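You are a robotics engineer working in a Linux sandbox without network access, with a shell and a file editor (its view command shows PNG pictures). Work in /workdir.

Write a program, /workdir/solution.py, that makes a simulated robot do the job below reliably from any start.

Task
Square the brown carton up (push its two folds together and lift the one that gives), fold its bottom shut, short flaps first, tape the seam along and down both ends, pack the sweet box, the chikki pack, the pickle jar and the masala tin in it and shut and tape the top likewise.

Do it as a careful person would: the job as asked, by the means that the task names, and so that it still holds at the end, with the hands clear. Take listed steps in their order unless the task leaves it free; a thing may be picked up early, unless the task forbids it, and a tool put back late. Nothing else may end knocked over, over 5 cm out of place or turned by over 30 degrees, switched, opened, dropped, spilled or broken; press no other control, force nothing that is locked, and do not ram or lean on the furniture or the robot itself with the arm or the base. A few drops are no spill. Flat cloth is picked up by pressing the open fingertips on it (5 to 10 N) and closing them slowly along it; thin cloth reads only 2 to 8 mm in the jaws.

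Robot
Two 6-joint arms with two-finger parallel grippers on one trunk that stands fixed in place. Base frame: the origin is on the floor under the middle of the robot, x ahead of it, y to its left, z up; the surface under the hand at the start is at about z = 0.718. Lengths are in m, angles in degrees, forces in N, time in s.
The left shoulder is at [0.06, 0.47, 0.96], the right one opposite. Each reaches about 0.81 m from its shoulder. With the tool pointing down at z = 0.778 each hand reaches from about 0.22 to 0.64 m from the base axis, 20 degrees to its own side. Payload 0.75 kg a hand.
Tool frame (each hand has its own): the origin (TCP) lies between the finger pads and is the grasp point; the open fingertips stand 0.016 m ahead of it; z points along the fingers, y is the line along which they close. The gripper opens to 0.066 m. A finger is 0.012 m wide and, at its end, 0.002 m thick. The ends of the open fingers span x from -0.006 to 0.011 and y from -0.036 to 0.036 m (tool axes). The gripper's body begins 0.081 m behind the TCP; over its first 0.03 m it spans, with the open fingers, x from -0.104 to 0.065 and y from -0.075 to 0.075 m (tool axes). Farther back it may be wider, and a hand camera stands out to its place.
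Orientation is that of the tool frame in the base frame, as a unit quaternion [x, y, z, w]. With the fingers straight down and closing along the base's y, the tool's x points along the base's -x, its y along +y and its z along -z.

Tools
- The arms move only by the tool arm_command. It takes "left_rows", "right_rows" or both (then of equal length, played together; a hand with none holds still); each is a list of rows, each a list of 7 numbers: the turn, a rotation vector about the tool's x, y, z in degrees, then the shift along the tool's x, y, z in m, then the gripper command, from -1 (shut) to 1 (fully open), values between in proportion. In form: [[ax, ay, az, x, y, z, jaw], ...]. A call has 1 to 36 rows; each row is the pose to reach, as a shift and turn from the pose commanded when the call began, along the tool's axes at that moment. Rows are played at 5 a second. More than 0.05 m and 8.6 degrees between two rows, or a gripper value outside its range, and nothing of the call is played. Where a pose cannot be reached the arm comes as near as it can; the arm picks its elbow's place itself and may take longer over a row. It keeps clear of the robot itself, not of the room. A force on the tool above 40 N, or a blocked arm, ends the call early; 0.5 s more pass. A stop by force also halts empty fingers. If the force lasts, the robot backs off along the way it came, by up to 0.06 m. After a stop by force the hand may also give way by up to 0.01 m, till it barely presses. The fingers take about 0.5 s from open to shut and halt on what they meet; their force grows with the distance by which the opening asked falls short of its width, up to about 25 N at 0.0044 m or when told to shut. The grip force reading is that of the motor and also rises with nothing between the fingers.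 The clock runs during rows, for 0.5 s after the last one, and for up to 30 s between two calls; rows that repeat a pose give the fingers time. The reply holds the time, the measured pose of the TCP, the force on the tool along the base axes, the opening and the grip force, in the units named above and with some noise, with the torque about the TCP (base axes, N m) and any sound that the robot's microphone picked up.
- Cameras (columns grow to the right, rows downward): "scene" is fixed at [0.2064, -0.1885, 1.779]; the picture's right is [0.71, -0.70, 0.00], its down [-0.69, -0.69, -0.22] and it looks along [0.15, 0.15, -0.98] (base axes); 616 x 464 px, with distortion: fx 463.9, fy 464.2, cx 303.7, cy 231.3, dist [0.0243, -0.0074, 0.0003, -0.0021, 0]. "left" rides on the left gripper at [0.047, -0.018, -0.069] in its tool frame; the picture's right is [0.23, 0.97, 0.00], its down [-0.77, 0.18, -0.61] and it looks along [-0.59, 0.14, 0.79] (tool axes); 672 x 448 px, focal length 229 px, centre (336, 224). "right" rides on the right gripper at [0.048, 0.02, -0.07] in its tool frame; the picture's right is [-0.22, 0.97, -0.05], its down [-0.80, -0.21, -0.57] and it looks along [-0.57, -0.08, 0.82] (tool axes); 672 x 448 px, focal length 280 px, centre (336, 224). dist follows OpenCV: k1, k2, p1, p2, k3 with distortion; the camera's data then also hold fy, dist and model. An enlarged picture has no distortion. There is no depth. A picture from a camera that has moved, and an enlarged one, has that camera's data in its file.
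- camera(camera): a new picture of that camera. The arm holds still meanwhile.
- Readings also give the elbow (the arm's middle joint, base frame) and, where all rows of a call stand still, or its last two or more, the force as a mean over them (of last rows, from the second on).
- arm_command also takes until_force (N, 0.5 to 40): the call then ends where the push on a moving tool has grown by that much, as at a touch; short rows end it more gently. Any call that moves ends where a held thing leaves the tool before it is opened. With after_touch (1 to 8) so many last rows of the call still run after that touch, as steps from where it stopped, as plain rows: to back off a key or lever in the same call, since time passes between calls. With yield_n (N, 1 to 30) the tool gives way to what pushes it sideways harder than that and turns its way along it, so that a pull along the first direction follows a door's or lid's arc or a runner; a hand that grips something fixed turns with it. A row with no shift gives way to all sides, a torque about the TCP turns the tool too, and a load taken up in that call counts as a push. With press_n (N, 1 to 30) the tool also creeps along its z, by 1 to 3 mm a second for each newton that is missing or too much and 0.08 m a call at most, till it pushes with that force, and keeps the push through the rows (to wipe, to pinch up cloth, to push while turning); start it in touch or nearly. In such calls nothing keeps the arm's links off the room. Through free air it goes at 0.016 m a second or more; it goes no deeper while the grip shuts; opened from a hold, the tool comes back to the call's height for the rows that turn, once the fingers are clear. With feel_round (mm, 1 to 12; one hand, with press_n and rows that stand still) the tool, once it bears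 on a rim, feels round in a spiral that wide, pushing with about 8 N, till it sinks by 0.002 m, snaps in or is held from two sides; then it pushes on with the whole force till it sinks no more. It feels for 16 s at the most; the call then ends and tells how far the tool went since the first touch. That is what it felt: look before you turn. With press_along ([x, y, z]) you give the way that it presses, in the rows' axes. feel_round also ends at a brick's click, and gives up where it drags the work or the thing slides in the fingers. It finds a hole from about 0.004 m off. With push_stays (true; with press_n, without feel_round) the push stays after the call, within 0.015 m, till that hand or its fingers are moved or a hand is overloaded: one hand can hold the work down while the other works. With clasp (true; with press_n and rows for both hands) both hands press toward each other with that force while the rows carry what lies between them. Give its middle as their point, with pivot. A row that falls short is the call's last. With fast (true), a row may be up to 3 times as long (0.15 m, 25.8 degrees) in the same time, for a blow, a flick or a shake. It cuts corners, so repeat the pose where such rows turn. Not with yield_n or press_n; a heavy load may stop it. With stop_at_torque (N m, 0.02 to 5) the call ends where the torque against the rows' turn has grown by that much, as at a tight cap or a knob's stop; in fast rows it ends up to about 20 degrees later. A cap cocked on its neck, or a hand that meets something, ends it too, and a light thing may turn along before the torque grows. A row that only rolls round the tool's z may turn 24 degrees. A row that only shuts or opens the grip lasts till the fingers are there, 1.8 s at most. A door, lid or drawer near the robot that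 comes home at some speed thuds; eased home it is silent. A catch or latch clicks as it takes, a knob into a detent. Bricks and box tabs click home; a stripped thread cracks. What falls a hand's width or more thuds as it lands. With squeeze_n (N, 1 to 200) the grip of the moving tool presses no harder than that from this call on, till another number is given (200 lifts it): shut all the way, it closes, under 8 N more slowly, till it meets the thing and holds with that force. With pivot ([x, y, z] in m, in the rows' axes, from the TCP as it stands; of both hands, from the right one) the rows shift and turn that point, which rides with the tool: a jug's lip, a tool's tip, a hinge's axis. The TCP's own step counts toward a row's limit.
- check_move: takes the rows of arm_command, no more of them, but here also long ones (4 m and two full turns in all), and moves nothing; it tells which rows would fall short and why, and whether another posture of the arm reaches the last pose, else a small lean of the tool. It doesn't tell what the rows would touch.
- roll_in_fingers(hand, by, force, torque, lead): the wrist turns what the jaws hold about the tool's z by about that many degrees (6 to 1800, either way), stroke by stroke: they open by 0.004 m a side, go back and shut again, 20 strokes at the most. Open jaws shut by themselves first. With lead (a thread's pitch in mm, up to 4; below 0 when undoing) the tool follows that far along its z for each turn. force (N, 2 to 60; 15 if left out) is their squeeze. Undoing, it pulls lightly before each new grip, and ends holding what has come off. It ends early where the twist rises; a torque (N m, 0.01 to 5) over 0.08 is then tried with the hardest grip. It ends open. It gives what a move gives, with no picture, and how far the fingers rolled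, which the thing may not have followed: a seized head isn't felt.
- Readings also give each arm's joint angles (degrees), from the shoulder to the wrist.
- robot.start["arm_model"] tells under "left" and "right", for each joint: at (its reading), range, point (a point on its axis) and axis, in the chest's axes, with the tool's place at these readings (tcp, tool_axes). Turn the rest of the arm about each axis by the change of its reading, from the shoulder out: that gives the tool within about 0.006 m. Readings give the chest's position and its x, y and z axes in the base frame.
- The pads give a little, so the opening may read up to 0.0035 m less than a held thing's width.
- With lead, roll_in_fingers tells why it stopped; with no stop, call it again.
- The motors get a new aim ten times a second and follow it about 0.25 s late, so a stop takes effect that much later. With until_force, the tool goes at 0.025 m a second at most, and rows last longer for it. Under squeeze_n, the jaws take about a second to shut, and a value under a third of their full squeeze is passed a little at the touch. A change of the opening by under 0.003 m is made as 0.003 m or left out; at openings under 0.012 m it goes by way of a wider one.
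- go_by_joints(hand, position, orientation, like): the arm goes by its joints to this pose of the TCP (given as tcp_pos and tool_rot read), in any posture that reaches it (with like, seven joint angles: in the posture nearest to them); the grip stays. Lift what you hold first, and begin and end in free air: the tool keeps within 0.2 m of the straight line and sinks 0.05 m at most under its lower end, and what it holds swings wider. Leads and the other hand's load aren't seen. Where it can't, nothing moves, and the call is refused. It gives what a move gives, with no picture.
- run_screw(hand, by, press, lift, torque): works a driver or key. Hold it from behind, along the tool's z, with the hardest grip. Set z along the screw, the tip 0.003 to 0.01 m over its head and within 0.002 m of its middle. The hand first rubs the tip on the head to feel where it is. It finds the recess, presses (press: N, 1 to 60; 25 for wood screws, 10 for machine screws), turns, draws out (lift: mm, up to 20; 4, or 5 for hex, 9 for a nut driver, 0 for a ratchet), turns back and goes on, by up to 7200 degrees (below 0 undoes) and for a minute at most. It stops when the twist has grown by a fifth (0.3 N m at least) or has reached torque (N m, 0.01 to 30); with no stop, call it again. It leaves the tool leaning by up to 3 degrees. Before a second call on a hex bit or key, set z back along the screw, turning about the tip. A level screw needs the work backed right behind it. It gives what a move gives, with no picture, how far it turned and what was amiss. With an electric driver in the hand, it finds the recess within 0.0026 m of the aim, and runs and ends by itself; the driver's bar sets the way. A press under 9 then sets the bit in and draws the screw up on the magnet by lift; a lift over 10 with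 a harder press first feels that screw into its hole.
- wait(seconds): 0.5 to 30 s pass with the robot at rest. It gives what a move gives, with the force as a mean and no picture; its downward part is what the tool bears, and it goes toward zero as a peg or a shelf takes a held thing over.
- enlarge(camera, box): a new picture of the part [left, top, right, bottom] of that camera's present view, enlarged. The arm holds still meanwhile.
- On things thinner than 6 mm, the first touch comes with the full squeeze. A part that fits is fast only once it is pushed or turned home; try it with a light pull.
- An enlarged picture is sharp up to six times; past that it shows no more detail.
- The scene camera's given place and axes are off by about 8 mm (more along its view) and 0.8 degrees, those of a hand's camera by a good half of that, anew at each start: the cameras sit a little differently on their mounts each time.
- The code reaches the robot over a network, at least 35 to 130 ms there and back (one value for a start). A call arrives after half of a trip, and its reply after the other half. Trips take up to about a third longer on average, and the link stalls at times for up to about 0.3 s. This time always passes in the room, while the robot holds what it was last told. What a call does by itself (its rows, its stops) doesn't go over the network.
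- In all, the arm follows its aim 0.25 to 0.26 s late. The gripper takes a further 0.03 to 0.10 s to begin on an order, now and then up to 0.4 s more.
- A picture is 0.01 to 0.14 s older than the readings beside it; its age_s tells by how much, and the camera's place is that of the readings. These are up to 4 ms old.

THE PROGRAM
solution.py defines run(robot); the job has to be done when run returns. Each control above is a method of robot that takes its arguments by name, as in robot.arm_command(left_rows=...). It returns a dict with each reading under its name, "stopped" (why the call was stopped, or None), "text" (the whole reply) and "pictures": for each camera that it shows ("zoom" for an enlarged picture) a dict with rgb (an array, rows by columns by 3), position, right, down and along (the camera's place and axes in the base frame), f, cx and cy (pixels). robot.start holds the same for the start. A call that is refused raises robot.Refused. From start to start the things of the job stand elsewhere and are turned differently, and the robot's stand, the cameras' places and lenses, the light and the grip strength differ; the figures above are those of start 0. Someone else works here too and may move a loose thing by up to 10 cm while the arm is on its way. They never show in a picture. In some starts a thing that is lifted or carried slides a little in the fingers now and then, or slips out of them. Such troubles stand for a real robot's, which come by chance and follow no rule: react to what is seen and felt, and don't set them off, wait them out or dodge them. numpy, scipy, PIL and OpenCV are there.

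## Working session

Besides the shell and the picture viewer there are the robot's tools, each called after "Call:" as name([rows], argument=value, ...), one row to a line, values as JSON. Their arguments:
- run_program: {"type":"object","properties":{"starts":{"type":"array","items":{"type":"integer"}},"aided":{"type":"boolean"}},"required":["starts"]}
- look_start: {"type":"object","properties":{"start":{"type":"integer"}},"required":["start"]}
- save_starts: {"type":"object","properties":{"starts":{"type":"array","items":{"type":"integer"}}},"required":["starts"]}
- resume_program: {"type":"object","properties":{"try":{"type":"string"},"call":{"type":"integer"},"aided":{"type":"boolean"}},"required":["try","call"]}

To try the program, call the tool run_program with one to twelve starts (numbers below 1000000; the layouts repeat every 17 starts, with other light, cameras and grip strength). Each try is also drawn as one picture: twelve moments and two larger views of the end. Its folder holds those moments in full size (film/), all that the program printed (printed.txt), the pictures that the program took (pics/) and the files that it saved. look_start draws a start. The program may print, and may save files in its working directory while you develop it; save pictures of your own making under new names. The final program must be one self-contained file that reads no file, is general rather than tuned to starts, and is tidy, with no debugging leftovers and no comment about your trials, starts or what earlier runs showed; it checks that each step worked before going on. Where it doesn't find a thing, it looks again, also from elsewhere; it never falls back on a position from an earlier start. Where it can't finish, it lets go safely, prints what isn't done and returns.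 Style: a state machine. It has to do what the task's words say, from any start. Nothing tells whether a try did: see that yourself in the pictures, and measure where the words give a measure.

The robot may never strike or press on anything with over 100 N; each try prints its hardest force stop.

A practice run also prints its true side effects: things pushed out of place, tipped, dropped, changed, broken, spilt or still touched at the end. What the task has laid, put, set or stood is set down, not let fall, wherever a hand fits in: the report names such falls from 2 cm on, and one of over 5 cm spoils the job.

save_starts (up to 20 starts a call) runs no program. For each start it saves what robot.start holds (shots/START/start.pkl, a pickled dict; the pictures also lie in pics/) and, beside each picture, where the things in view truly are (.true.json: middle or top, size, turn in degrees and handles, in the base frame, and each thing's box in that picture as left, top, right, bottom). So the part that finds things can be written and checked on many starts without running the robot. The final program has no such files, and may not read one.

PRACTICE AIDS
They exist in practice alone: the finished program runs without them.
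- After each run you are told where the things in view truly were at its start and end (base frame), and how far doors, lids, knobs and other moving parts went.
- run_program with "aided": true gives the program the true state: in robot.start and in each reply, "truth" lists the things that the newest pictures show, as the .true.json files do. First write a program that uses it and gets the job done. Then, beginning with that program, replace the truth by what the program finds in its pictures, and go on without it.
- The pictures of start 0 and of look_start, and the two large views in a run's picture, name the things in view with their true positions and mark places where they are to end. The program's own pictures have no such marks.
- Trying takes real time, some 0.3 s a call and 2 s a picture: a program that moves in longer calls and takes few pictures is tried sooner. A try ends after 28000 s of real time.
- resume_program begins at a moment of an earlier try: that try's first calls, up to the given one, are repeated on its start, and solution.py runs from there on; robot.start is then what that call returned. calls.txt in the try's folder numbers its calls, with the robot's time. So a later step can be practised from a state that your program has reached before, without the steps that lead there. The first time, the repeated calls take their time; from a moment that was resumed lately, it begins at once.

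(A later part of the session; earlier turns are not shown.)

View /workdir/tmp/a.png

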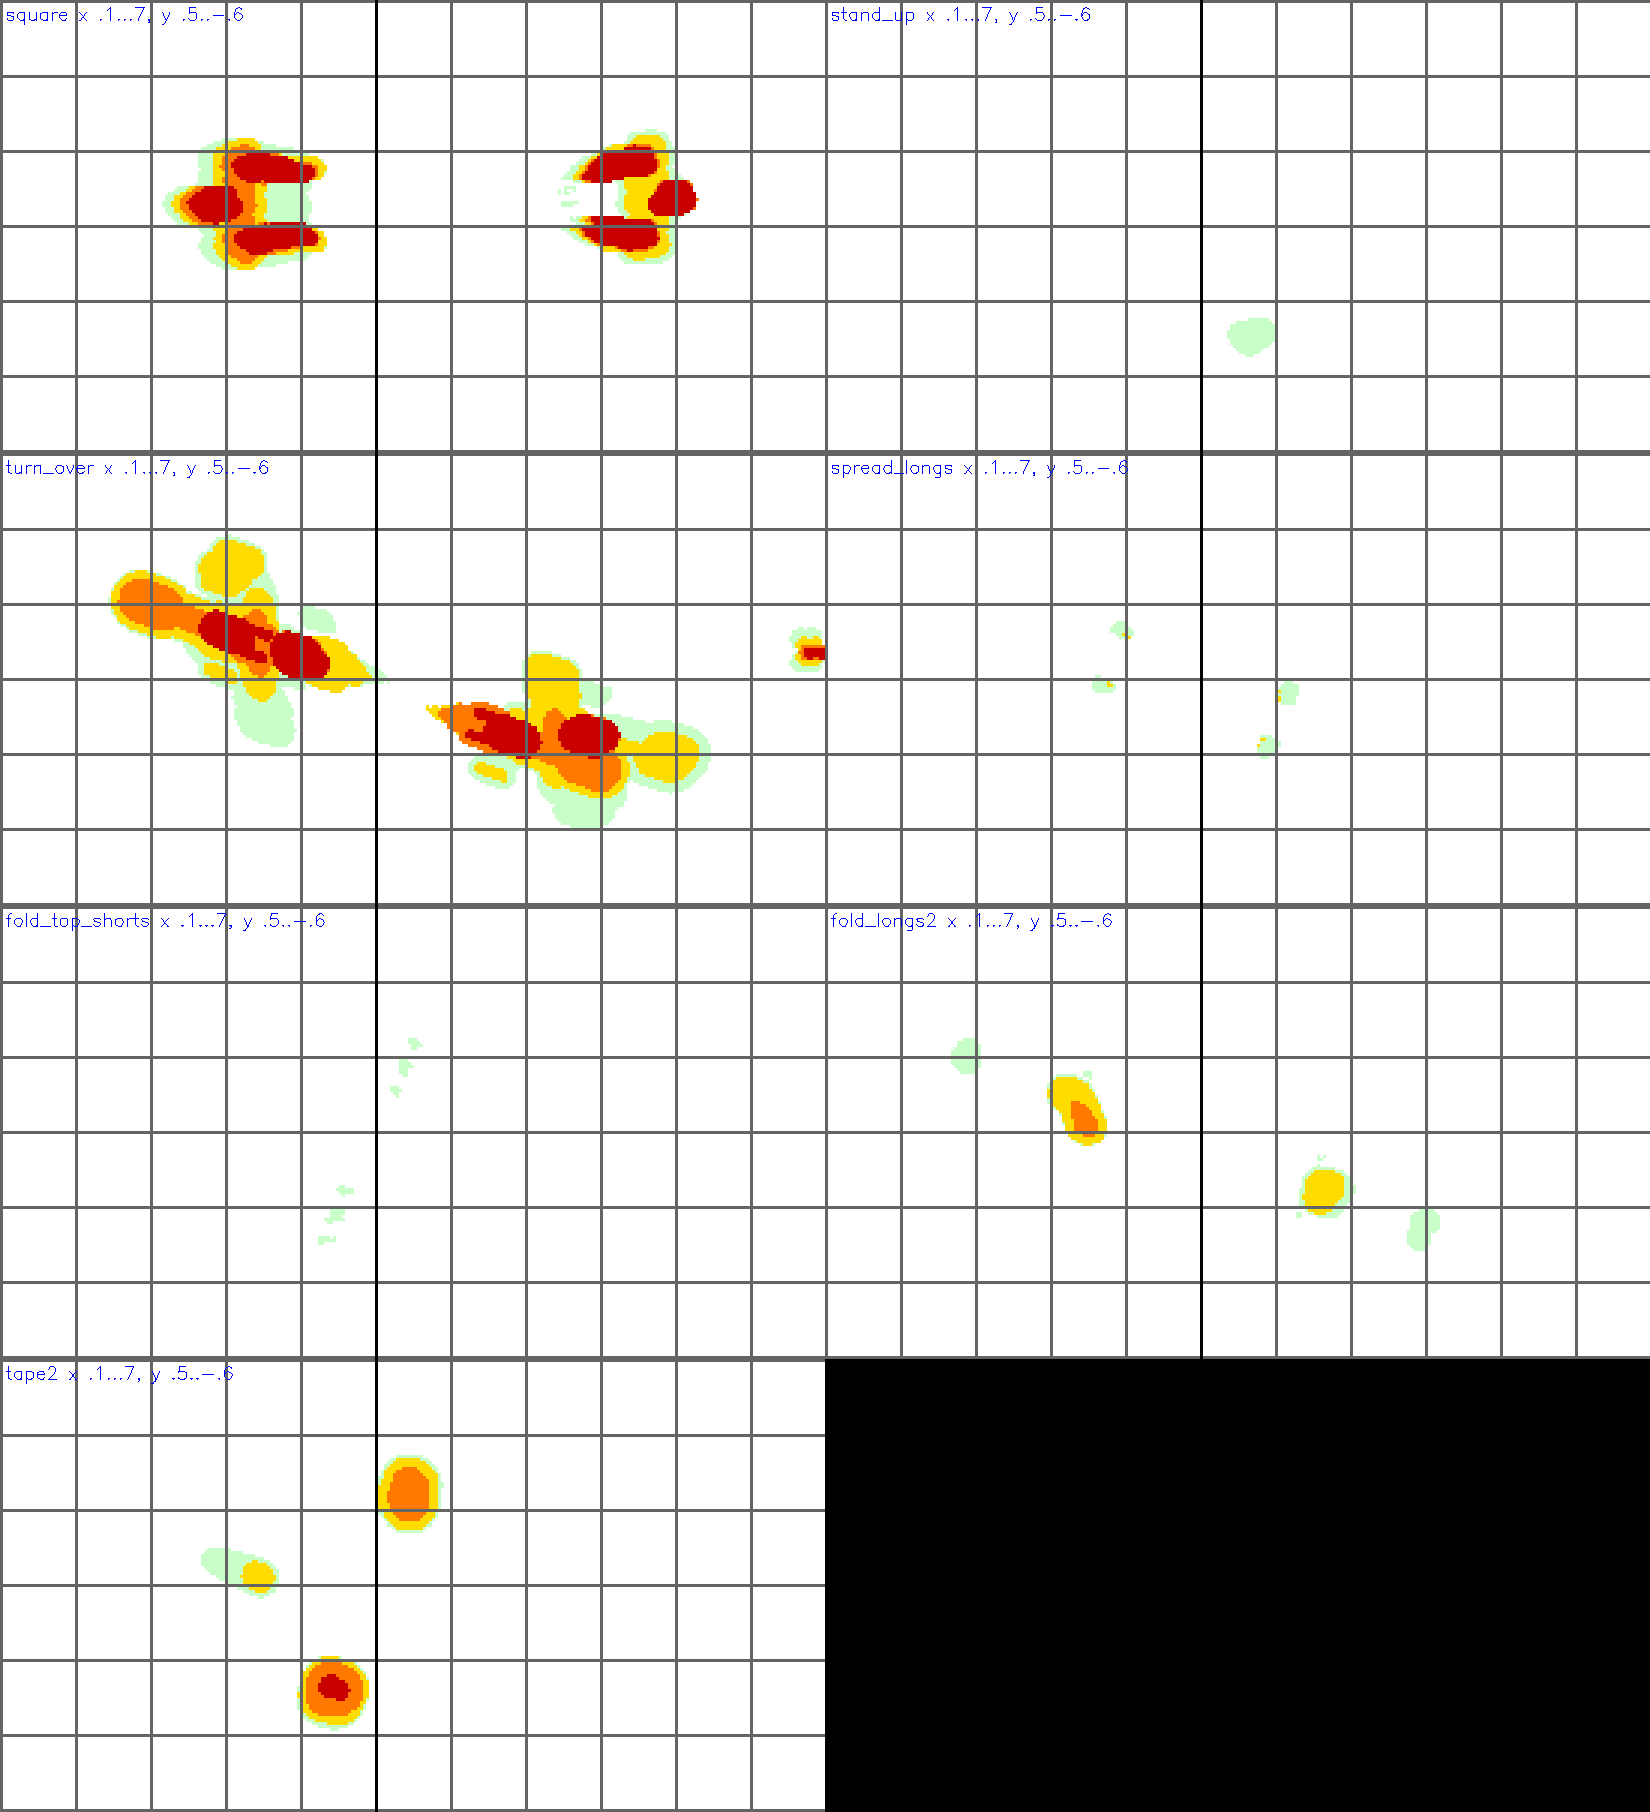

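```bash
cd /workdir && wc -l src/*.py sim.py
```

```text
   320 src/arms.py
    66 src/arms0.py
   240 src/dev.py
     2 src/devcal.py
   339 src/eyes.py
   858 src/job.py
   147 src/kin.py
     9 src/main.py
   296 src/vis.py
    76 sim.py
  2353 total
```

```bash
cd /workdir && cat src/kin.py src/vis.py
```

```text
import collections
import copy
import itertools
import math

import cv2
import numpy as np
from scipy import ndimage, optimize
from scipy.spatial.transform import Rotation

HANDS = ('left', 'right')
SIDE = {'left': 1.0, 'right': -1.0}
EX, EY, EZ = np.eye(3)


# ---------------------------------------------------------------- geometry

def vec(*a):
    return np.array(a, float)


def unit(v):
    v = np.asarray(v, float)
    return v / np.linalg.norm(v)


def sind(a):
    return math.sin(math.radians(a))


def cosd(a):
    return math.cos(math.radians(a))


def wrap(a):
    return (a + 180.0) % 360.0 - 180.0


def heading(v):
    return math.degrees(math.atan2(v[1], v[0]))


def rot(axis, deg):
    return cv2.Rodrigues(unit(axis) * math.radians(deg))[0]


def rotvec(R):
    return Rotation.from_matrix(R).as_rotvec(degrees=True)


def pose(p=(0, 0, 0), R=None):
    T = np.eye(4)
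    T[:3, 3] = p
    if R is not None:
        T[:3, :3] = R
    return T


def upright(x, y, z, yaw):
    return pose((x, y, z), rot(EZ, yaw))


def inv(T):
    return pose(-T[:3, :3].T @ T[:3, 3], T[:3, :3].T)


def apply(T, pts):
    return np.asarray(pts, float) @ T[:3, :3].T + T[:3, 3]


def shifted(T, d):
    return pose(T[:3, 3] + d, T[:3, :3])


def raised(T, height):
    return shifted(T, height * EZ)


def axes(z, y):
    """Tool axes with the fingers along z, closing as nearly along y as can be."""
    z = unit(z)
    y = unit(y - z * np.dot(y, z))
    return np.column_stack([np.cross(y, z), y, z])


def lean(way, dip, flipped=False):
    """Tool axes with the fingers along a level way, dipping by an angle; flipped, the hand's camera is on top."""
    return axes(way * cosd(dip) - EZ * sind(dip), np.cross(EZ, way) * (-1 if flipped else 1))


def placed(R, own, at):
    """The pose with axes R that brings its own point `own` to `at`."""
    return pose(np.asarray(at, float) - R @ np.asarray(own, float), R)


def gap(A, B):
    """Distance and angle between two poses."""
    return np.linalg.norm(A[:3, 3] - B[:3, 3]), np.linalg.norm(rotvec(A[:3, :3].T @ B[:3, :3]))


def blend(A, B, t):
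    r = np.radians(rotvec(A[:3, :3].T @ B[:3, :3])) * t
    return pose(A[:3, 3] * (1 - t) + B[:3, 3] * t, A[:3, :3] @ cv2.Rodrigues(r)[0])


# ---------------------------------------------------------------- kinematics

UPPER_ARM, FOREARM, HAND_LEN, ELBOW_SKEW = 0.30594, 0.3, 0.2, 11.31
JOINT_LO = vec(-175, -104, 2, -175, -105, -175)
JOINT_HI = vec(175, 70, 178, 175, 126, 175)


def shoulder(hand):
    return vec(0.06, 0.47 * SIDE[hand], 0.96)


def forward(hand, q):
    """Tool pose, elbow and wrist for six joint angles."""
    s = SIDE[hand]
    R = rot(EZ, -s * q[0])
    elbow = shoulder(hand) + R @ rot(EY, q[1] + ELBOW_SKEW) @ EZ * UPPER_ARM
    R = R @ rot(EY, q[1] + q[2])
    wrist = elbow + R @ EZ * FOREARM
    R = R @ rot(EZ, -s * q[3]) @ rot(EY, q[4]) @ rot(EZ, -s * q[5])
    return pose(wrist + R @ EZ * HAND_LEN, R), elbow, wrist


def postures(hand, T):
    """The two elbow-up joint solutions for a tool pose (none if it is out of reach)."""
    s = SIDE[hand]
    w = T[:3, 3] - T[:3, 2] * HAND_LEN - shoulder(hand)
    d = np.linalg.norm(w)
    if not 0.05 < d < UPPER_ARM + FOREARM - 1e-4:
        return []
    lift = math.degrees(math.acos((UPPER_ARM ** 2 + d * d - FOREARM ** 2) / (2 * UPPER_ARM * d)))
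    bend = 180 - math.degrees(math.acos((UPPER_ARM ** 2 + FOREARM ** 2 - d * d) / (2 * UPPER_ARM * FOREARM)))
    upper = math.degrees(math.atan2(math.hypot(w[0], w[1]), w[2])) - lift
    M = (rot(EZ, heading(w)) @ rot(EY, upper + bend)).T @ T[:3, :3]
    b = math.degrees(math.acos(max(-1.0, min(1.0, M[2, 2]))))
    a, c = heading(M[:2, 2]), heading((-M[2, 0], M[2, 1]))
    arm = [-s * heading(w), upper - ELBOW_SKEW, bend + ELBOW_SKEW]
    return [vec(*arm, wrap(-s * a), b, wrap(-s * c)), vec(*arm, wrap(180 - s * a), -b, wrap(180 - s * c))]


def slack(q):
    """Degrees to the nearest joint limit."""
    return min((q - JOINT_LO).min(), (JOINT_HI - q).min())


# ---------------------------------------------------------------- shapes

LONG, WIDE, BOARD, FLAP = 0.22, 0.15, 0.0037, 0.0755
LONG_RIM, SHORT_RIM = 0.0557, 0.0518
ON_FLAPS, ON_BOTTOM = 2 * LONG_RIM + FLAP, 2 * LONG_RIM + 0.0025


def block(xs, ys, zs):
    return np.array([(x, y, z) for x in xs for y in ys for z in zs], float)


def drum(radius, zs, centre=(0.0, 0.0), n=28):
    a = np.arange(n) * 2 * math.pi / n
    ring = np.c_[np.cos(a), np.sin(a)] * radius + centre
    return np.vstack([np.c_[ring, np.full(n, z)] for z in zs])


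def rounded(xs, ys, zs, radius):
    core = block(*[(lo + radius, hi - radius) for lo, hi in (xs, ys, zs)])
    return np.vstack([core + np.sign(core - core.mean(0)) * unit(d) * radius for d in block((0, 1), (0, 1), (0, 1))[1:]])


def corners(box):
    return apply(box[0], block((-1, 1), (-1, 1), (-1, 1)) * box[1])


def carton_parts(opening=90.0, top=(0, 0, 0, 0), bottom=(0, 0, 0, 0)):
    """The four walls, four top flaps and four bottom flaps, as corner sets.

    The frame is that of the squared carton: origin in its middle, x along the seam, z to the top.
    The order is +y, +x, -y, -x; the +y wall stays put as the opening angle changes."""
    rise = vec(cosd(opening), -sind(opening), 0) * WIDE
    a, b = vec(-LONG / 2, WIDE / 2, 0), vec(LONG / 2, WIDE / 2, 0)
    folds = [a, b, b + rise, a + rise, a]
    walls, tops, bottoms = [], [], []
    for i in range(4):
        along = unit(folds[i + 1] - folds[i])
        T = pose((folds[i] + folds[i + 1]) / 2, np.column_stack([along, (-along[1], along[0], 0), EZ]))
        half, rim = ((LONG / 2, LONG_RIM), (WIDE / 2, SHORT_RIM))[i % 2]
        walls.append(apply(T, block((-half - 0.0005, half + 0.0005), (0, BOARD), (-rim, rim))))
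        leaf = block((0.003 - half, half - 0.003), (-BOARD / 2, BOARD / 2), (0, FLAP))
        for out, angle, up in ((tops, top[i], 1), (bottoms, bottom[i], -1)):
            out.append(apply(T, (leaf @ rot(EX, angle).T + (0, BOARD / 2, rim)) * (1, 1, up)))
    return walls + tops + bottoms


def lying(x, y, yaw, table):
    """The carton's frame when its +y wall lies on the table with its middle at x, y."""
    return pose((x, y, table + BOARD + WIDE / 2), rot(EZ, yaw) @ rot(EX, -90))


def box_of(part):
    """The pose and half sizes of a block, from its corners."""
    edges = part[[4, 2, 1]] - part[0]
    size = np.linalg.norm(edges, axis=1)
    return pose(part.mean(0), edges.T / size), size / 2


class Carton:
    """Where the carton is and how it is folded; rim is the height of its rim, or 0 while it lies on its side."""

    def __init__(self, place, opening, rim=0.0, upper=(0, 0, 0, 0), lower=(0, 0, 0, 0)):
        self.state, self.rim = np.r_[place, opening, upper, lower].astype(float), rim

    place = property(lambda self: self.state[:3])
    opening = property(lambda self: self.state[3])
    longs = property(lambda self: self.state[4:8:2])
    shorts = property(lambda self: self.state[5:8:2])

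    def frame(self, table):
        """Standing: the middle of the rim, x along the seam. Lying: under the lower long wall, x to the fold that gives."""
        x, y, yaw = self.place
        return upright(x, y, table + self.rim, yaw)

    def parts(self, table, state=None):
        x, y, yaw, opening, *flaps = self.state if state is None else state
        parts = np.array(carton_parts(opening, flaps[:4], flaps[4:]))
        if not self.rim:
            return apply(lying(x, y, yaw, table), parts)
        return apply(upright(x, y, table + self.rim - LONG_RIM, yaw), parts - parts[:4].mean((0, 1)))

    def near(self, place, distance, angle):
        return np.linalg.norm(self.place[:2] - place[:2]) < distance and abs(wrap(self.place[2] - place[2])) < angle


# ---------------------------------------------------------------- pictures

class View:
    """A picture with its camera."""

    def __init__(self, picture):
        self.rgb = np.asarray(picture['rgb']).astype(np.float32)
        self.focal = vec(picture['f'], picture.get('fy', picture['f']))
        self.centre = vec(picture['cx'], picture['cy']) - 0.5
        self.dist = picture.get('dist')
        u, _, vt = np.linalg.svd(np.column_stack([picture[k] for k in ('right', 'down', 'along')]))
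        self.given = pose(picture['position'], u @ vt)
        self.pose = self.given
        self.white = np.zeros(2)
        self.hidden = np.zeros(self.rgb.shape[:2], np.uint8)
        logs = np.log(cv2.GaussianBlur(self.rgb, (0, 0), 0.8) + 4.0)
        self.tint = logs[..., :2] - logs[..., 1:]

    def project(self, pts, camera=None):
        c = apply(inv(self.pose if camera is None else camera), pts)
        xy = c[..., :2] / np.maximum(c[..., 2:], 0.004)
        if self.dist is not None:
            k1, k2, p1, p2, k3 = self.dist
            x, y = xy[..., 0], xy[..., 1]
            r = np.minimum(x * x + y * y, 2.0)
            g = 1 + r * (k1 + r * (k2 + r * k3))
            xy = np.stack([x * g + 2 * p1 * x * y + p2 * (r + 2 * x * x),
                           y * g + p1 * (r + 2 * y * y) + 2 * p2 * x * y], -1)
        return xy * self.focal + self.centre

    def rays(self, px):
        xy = (np.asarray(px, float).reshape(-1, 2) - self.centre) / self.focal
        if self.dist is not None:
            xy = cv2.undistortPoints(xy[:, None], np.eye(3), np.asarray(self.dist, float))[:, 0]
        return np.c_[xy, np.ones(len(xy))] @ self.pose[:3, :3].T

    def hide(self, part, margin=4):
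        """Mark what a convex part covers."""
        pts = (part[:, None, None] + (part[:, None] - part[:, None, None]) * np.linspace(0, 0.5, 12)[:, None]).reshape(-1, 3)
        pts = pts[apply(inv(self.pose), pts)[:, 2] > 0.005]
        if len(pts) > 2:
            hull = cv2.convexHull(np.clip(self.project(pts), -2e4, 2e4).astype(np.int32))
            cv2.fillPoly(self.hidden, [hull], 1)
            cv2.polylines(self.hidden, [hull], True, 1, 2 * margin)

    def hide_balls(self, balls):
        for ball, px, own in zip(balls, self.project(balls[:, :3]), apply(inv(self.pose), balls[:, :3])):
            if own[2] > ball[3] and np.abs(px).max() < 3000:
                cv2.circle(self.hidden, px.astype(int), int(self.focal[0] * ball[3] * np.linalg.norm(own) / own[2] ** 2) + 2, 1, -1)

    def on_level(self, px, z):
        d, o = self.rays(px), self.pose[:3, 3]
        return o + d * ((z - o[2]) / d[:, 2:])


def sample(image, px, outside=0.0):
    px = np.clip(px, -3e4, 3e4).astype(np.float32)
    return cv2.remap(image, px[..., 0], px[..., 1], cv2.INTER_LINEAR, borderMode=cv2.BORDER_CONSTANT, borderValue=outside)


def outline(view, parts, camera, spacing=5.0):
    """Points on the outline of convex parts: the two corners they lie between, how far along, pixel and normal."""
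    h, w = view.hidden.shape
    back = inv(camera)
    hulls, found, first = [], [], 0
    for k, part in enumerate(parts):
        depth = apply(back, part)[:, 2]
        px = view.project(part, camera)
        ring = cv2.convexHull(px.astype(np.float32), returnPoints=False)[:, 0]
        side = px[np.roll(ring, -1)] - px[ring]
        length = np.linalg.norm(side, axis=1) + 1e-9
        normal = np.c_[side[:, 1], -side[:, 0]] / length[:, None]
        hulls.append((normal, (normal * px[ring]).sum(1)))
        for i, j, n, size in zip(ring, np.roll(ring, -1), normal, length):
            count = min(int(size / spacing + 0.6), 150)
            if count and min(depth[i], depth[j]) > 0.004:
                s = (np.arange(count) + 0.5) / count
                t = s * depth[i] / (s * depth[i] + (1 - s) * depth[j])
                found.append(np.c_[np.full((count, 3), (k, first + i, first + j)), t, np.tile(n, (count, 1))])
        first += len(part)
    if not found:
        return np.zeros((0, 2), int), np.zeros((0, 1)), np.zeros((0, 2)), np.zeros((0, 2))
    found = np.vstack(found)
    ends, t, normal = found[:, 1:3].astype(int), found[:, 3:4], found[:, 4:]
    c = np.vstack(parts)
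    px = view.project(c[ends[:, 0]] * (1 - t) + c[ends[:, 1]] * t, camera)
    keep = (px > 3).all(1) & (px < (w - 4, h - 4)).all(1)
    for k, (n, c) in enumerate(hulls):
        for out in (0.3, 4.0):
            keep &= (found[:, 0] == k) | (((px + out * normal) @ n.T - c).max(1) > 0)
    return ends[keep], t[keep], px[keep], normal[keep]


def find_edges(view, member, px, normal, reach):
    """Along each normal, the place where the thing's colour ends, and whether there is one."""
    band = 4
    steps = np.arange(-reach - band - 1, reach + band + 2)
    line = px[:, None] + steps[None, :, None] * normal[:, None]
    total = np.cumsum(sample(member, line), 1)
    at = np.arange(band + 1, len(steps) - band - 1)
    drop = (total[:, at - 1] - total[:, at - 1 - band] - total[:, at + band] + total[:, at]) / band
    blocked = ndimage.maximum_filter1d(sample(view.hidden, line, 1), 2 * band + 1, axis=1)[:, at] > 0
    drop[blocked] = 0
    best = np.argmax(drop * (1 - 0.3 * (steps[at] / reach) ** 2), 1)
    rows = np.arange(len(px))
    fine = steps[at][best][:, None] + np.arange(-3.5, 3.6, 0.5)
    colour = sample(view.rgb, px[:, None] + fine[..., None] * normal[:, None])
    change = np.linalg.norm(colour[:, 2:] - colour[:, :-2], axis=2)
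    change = np.maximum(change - 0.6 * change.max(1, keepdims=True), 0) + 1e-6
    offset = (fine[:, 1:-1] * change).sum(1) / change.sum(1)
    return px + offset[:, None] * normal, drop[rows, best] > 0.35, ~blocked[:, reach]


def fit_outline(model, start, spread, sights, reaches=(24, 12, 6, 4), guess=None):
    """Fit a shape's parameters to its outline in some pictures; returns them and the share of the outline that fits.

    sights pairs views with colour maps, and model(p) gives the convex parts and the camera's pose for each."""
    start, spread = np.asarray(start, float), np.asarray(spread, float)
    x = np.zeros(len(start)) if guess is None else (guess - start) / spread
    for reach in reaches:
        edges, seen = [], 0
        for (view, member), (parts, camera) in zip(sights, model(start + x * spread)):
            ends, t, px, normal = outline(view, parts, camera)
            if len(px):
                px, good, open_to_view = find_edges(view, member, px, normal, reach)
                seen += (good | open_to_view).sum()
                ends, t, px, normal = ends[good], t[good], px[good], normal[good]
            edges.append((view, ends, t, px, normal))
        if sum(len(e[1]) for e in edges) < 8:
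            return start, 0.0

        def misses(x):
            found = []
            for (view, ends, t, px, normal), (parts, camera) in zip(edges, model(start + x * spread)):
                c = np.vstack(parts)
                found.append(((view.project(c[ends[:, 0]] * (1 - t) + c[ends[:, 1]] * t, camera) - px) * normal).sum(1))
            return np.concatenate(found)

        x, miss = solve(misses, x, max(0.8, reach / 5))
    return start + x * spread, float((np.abs(miss) < 2.0).sum() / seen)


def solve(misses, x, scale, rounds=3):
    """Robust least squares of misses(x) / scale, with a unit prior on x."""
    for _ in range(rounds):
        r = misses(x)
        J = np.column_stack([(misses(x + 1e-3 * e) - r) / 1e-3 for e in np.eye(len(x))])
        step = np.zeros(len(x))
        for soft in (4, 2, 1, 1):
            weight = 0.25 / (scale ** 2 + ((r + J @ step) / soft) ** 2)
            step = np.linalg.solve(J.T @ (J * weight[:, None]) + np.eye(len(x)), -J.T @ (weight * r) - x)
        x = x + step
    return x, misses(x)


def ramp(x, lo, hi):
    return np.clip((x - lo) / (hi - lo), 0, 1).astype(np.float32)


def tints(view):
    """How much redder than green, and greener than blue, each pixel is than the table."""
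    return np.moveaxis(view.tint - view.white.astype(np.float32), 2, 0)


def filled(view, member):
    """A colour map with the print inside each patch filled in."""
    inside = np.zeros_like(member)
    span = int(0.02 * view.focal[0] / max(view.pose[2, 3] - 0.75, 0.1)) * 2 + 1
    patches = cv2.morphologyEx(cv2.medianBlur((member > 0.5) & (1 - view.hidden), 3), cv2.MORPH_CLOSE, np.ones((span, span)))
    for contour in cv2.findContours(patches, cv2.RETR_EXTERNAL, cv2.CHAIN_APPROX_SIMPLE)[0]:
        cv2.fillPoly(inside, [cv2.convexHull(contour)], 1)
    return np.maximum(member, cv2.erode(inside, np.ones((3, 3))))


def card_map(view):
    a, b = tints(view)
    return ramp(a + b, 0.2, 0.45) * ramp(b, 0.05, 0.15) * ramp(a, 0.04, 0.12) * ramp(-a, -0.7, -0.55)


def tape_map(view):
    a, b = tints(view)
    return ramp(a, 0.27, 0.34) * ramp(b, 0.3, 0.45) * ramp(-a, -0.7, -0.55)


def red_map(view):
    a, b = tints(view)
    return ramp(a - b, 0.2, 0.45) * ramp(a, 0.3, 0.55) * ramp(b + 0.2 * a, -0.04, 0.02)


def pink_map(view):
    a, b = tints(view)
    return filled(view, ramp(a, 0.25, 0.5) * ramp(-b - 0.2 * a, -0.03, 0.03))


def blue_map(view):
    a, b = tints(view)
    return filled(view, ramp(-a - b, 0.3, 0.6) * ramp(-b, 0.1, 0.2))


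def yellow_map(view):
    a, b = tints(view)
    return ramp(b - 2.5 * a, 0.05, 0.3) * ramp(b, 0.45, 0.7) * ramp(a, -0.1, 0.0)


def print_map(view):
    """Where the picture is busy with print."""
    light = np.log(view.rgb.mean(2) + 4)
    strokes = cv2.morphologyEx(light, cv2.MORPH_GRADIENT, np.ones((3, 3))) > 0.25
    return cv2.morphologyEx(strokes.astype(np.float32), cv2.MORPH_CLOSE, cv2.getStructuringElement(cv2.MORPH_ELLIPSE, (25, 25)))
```

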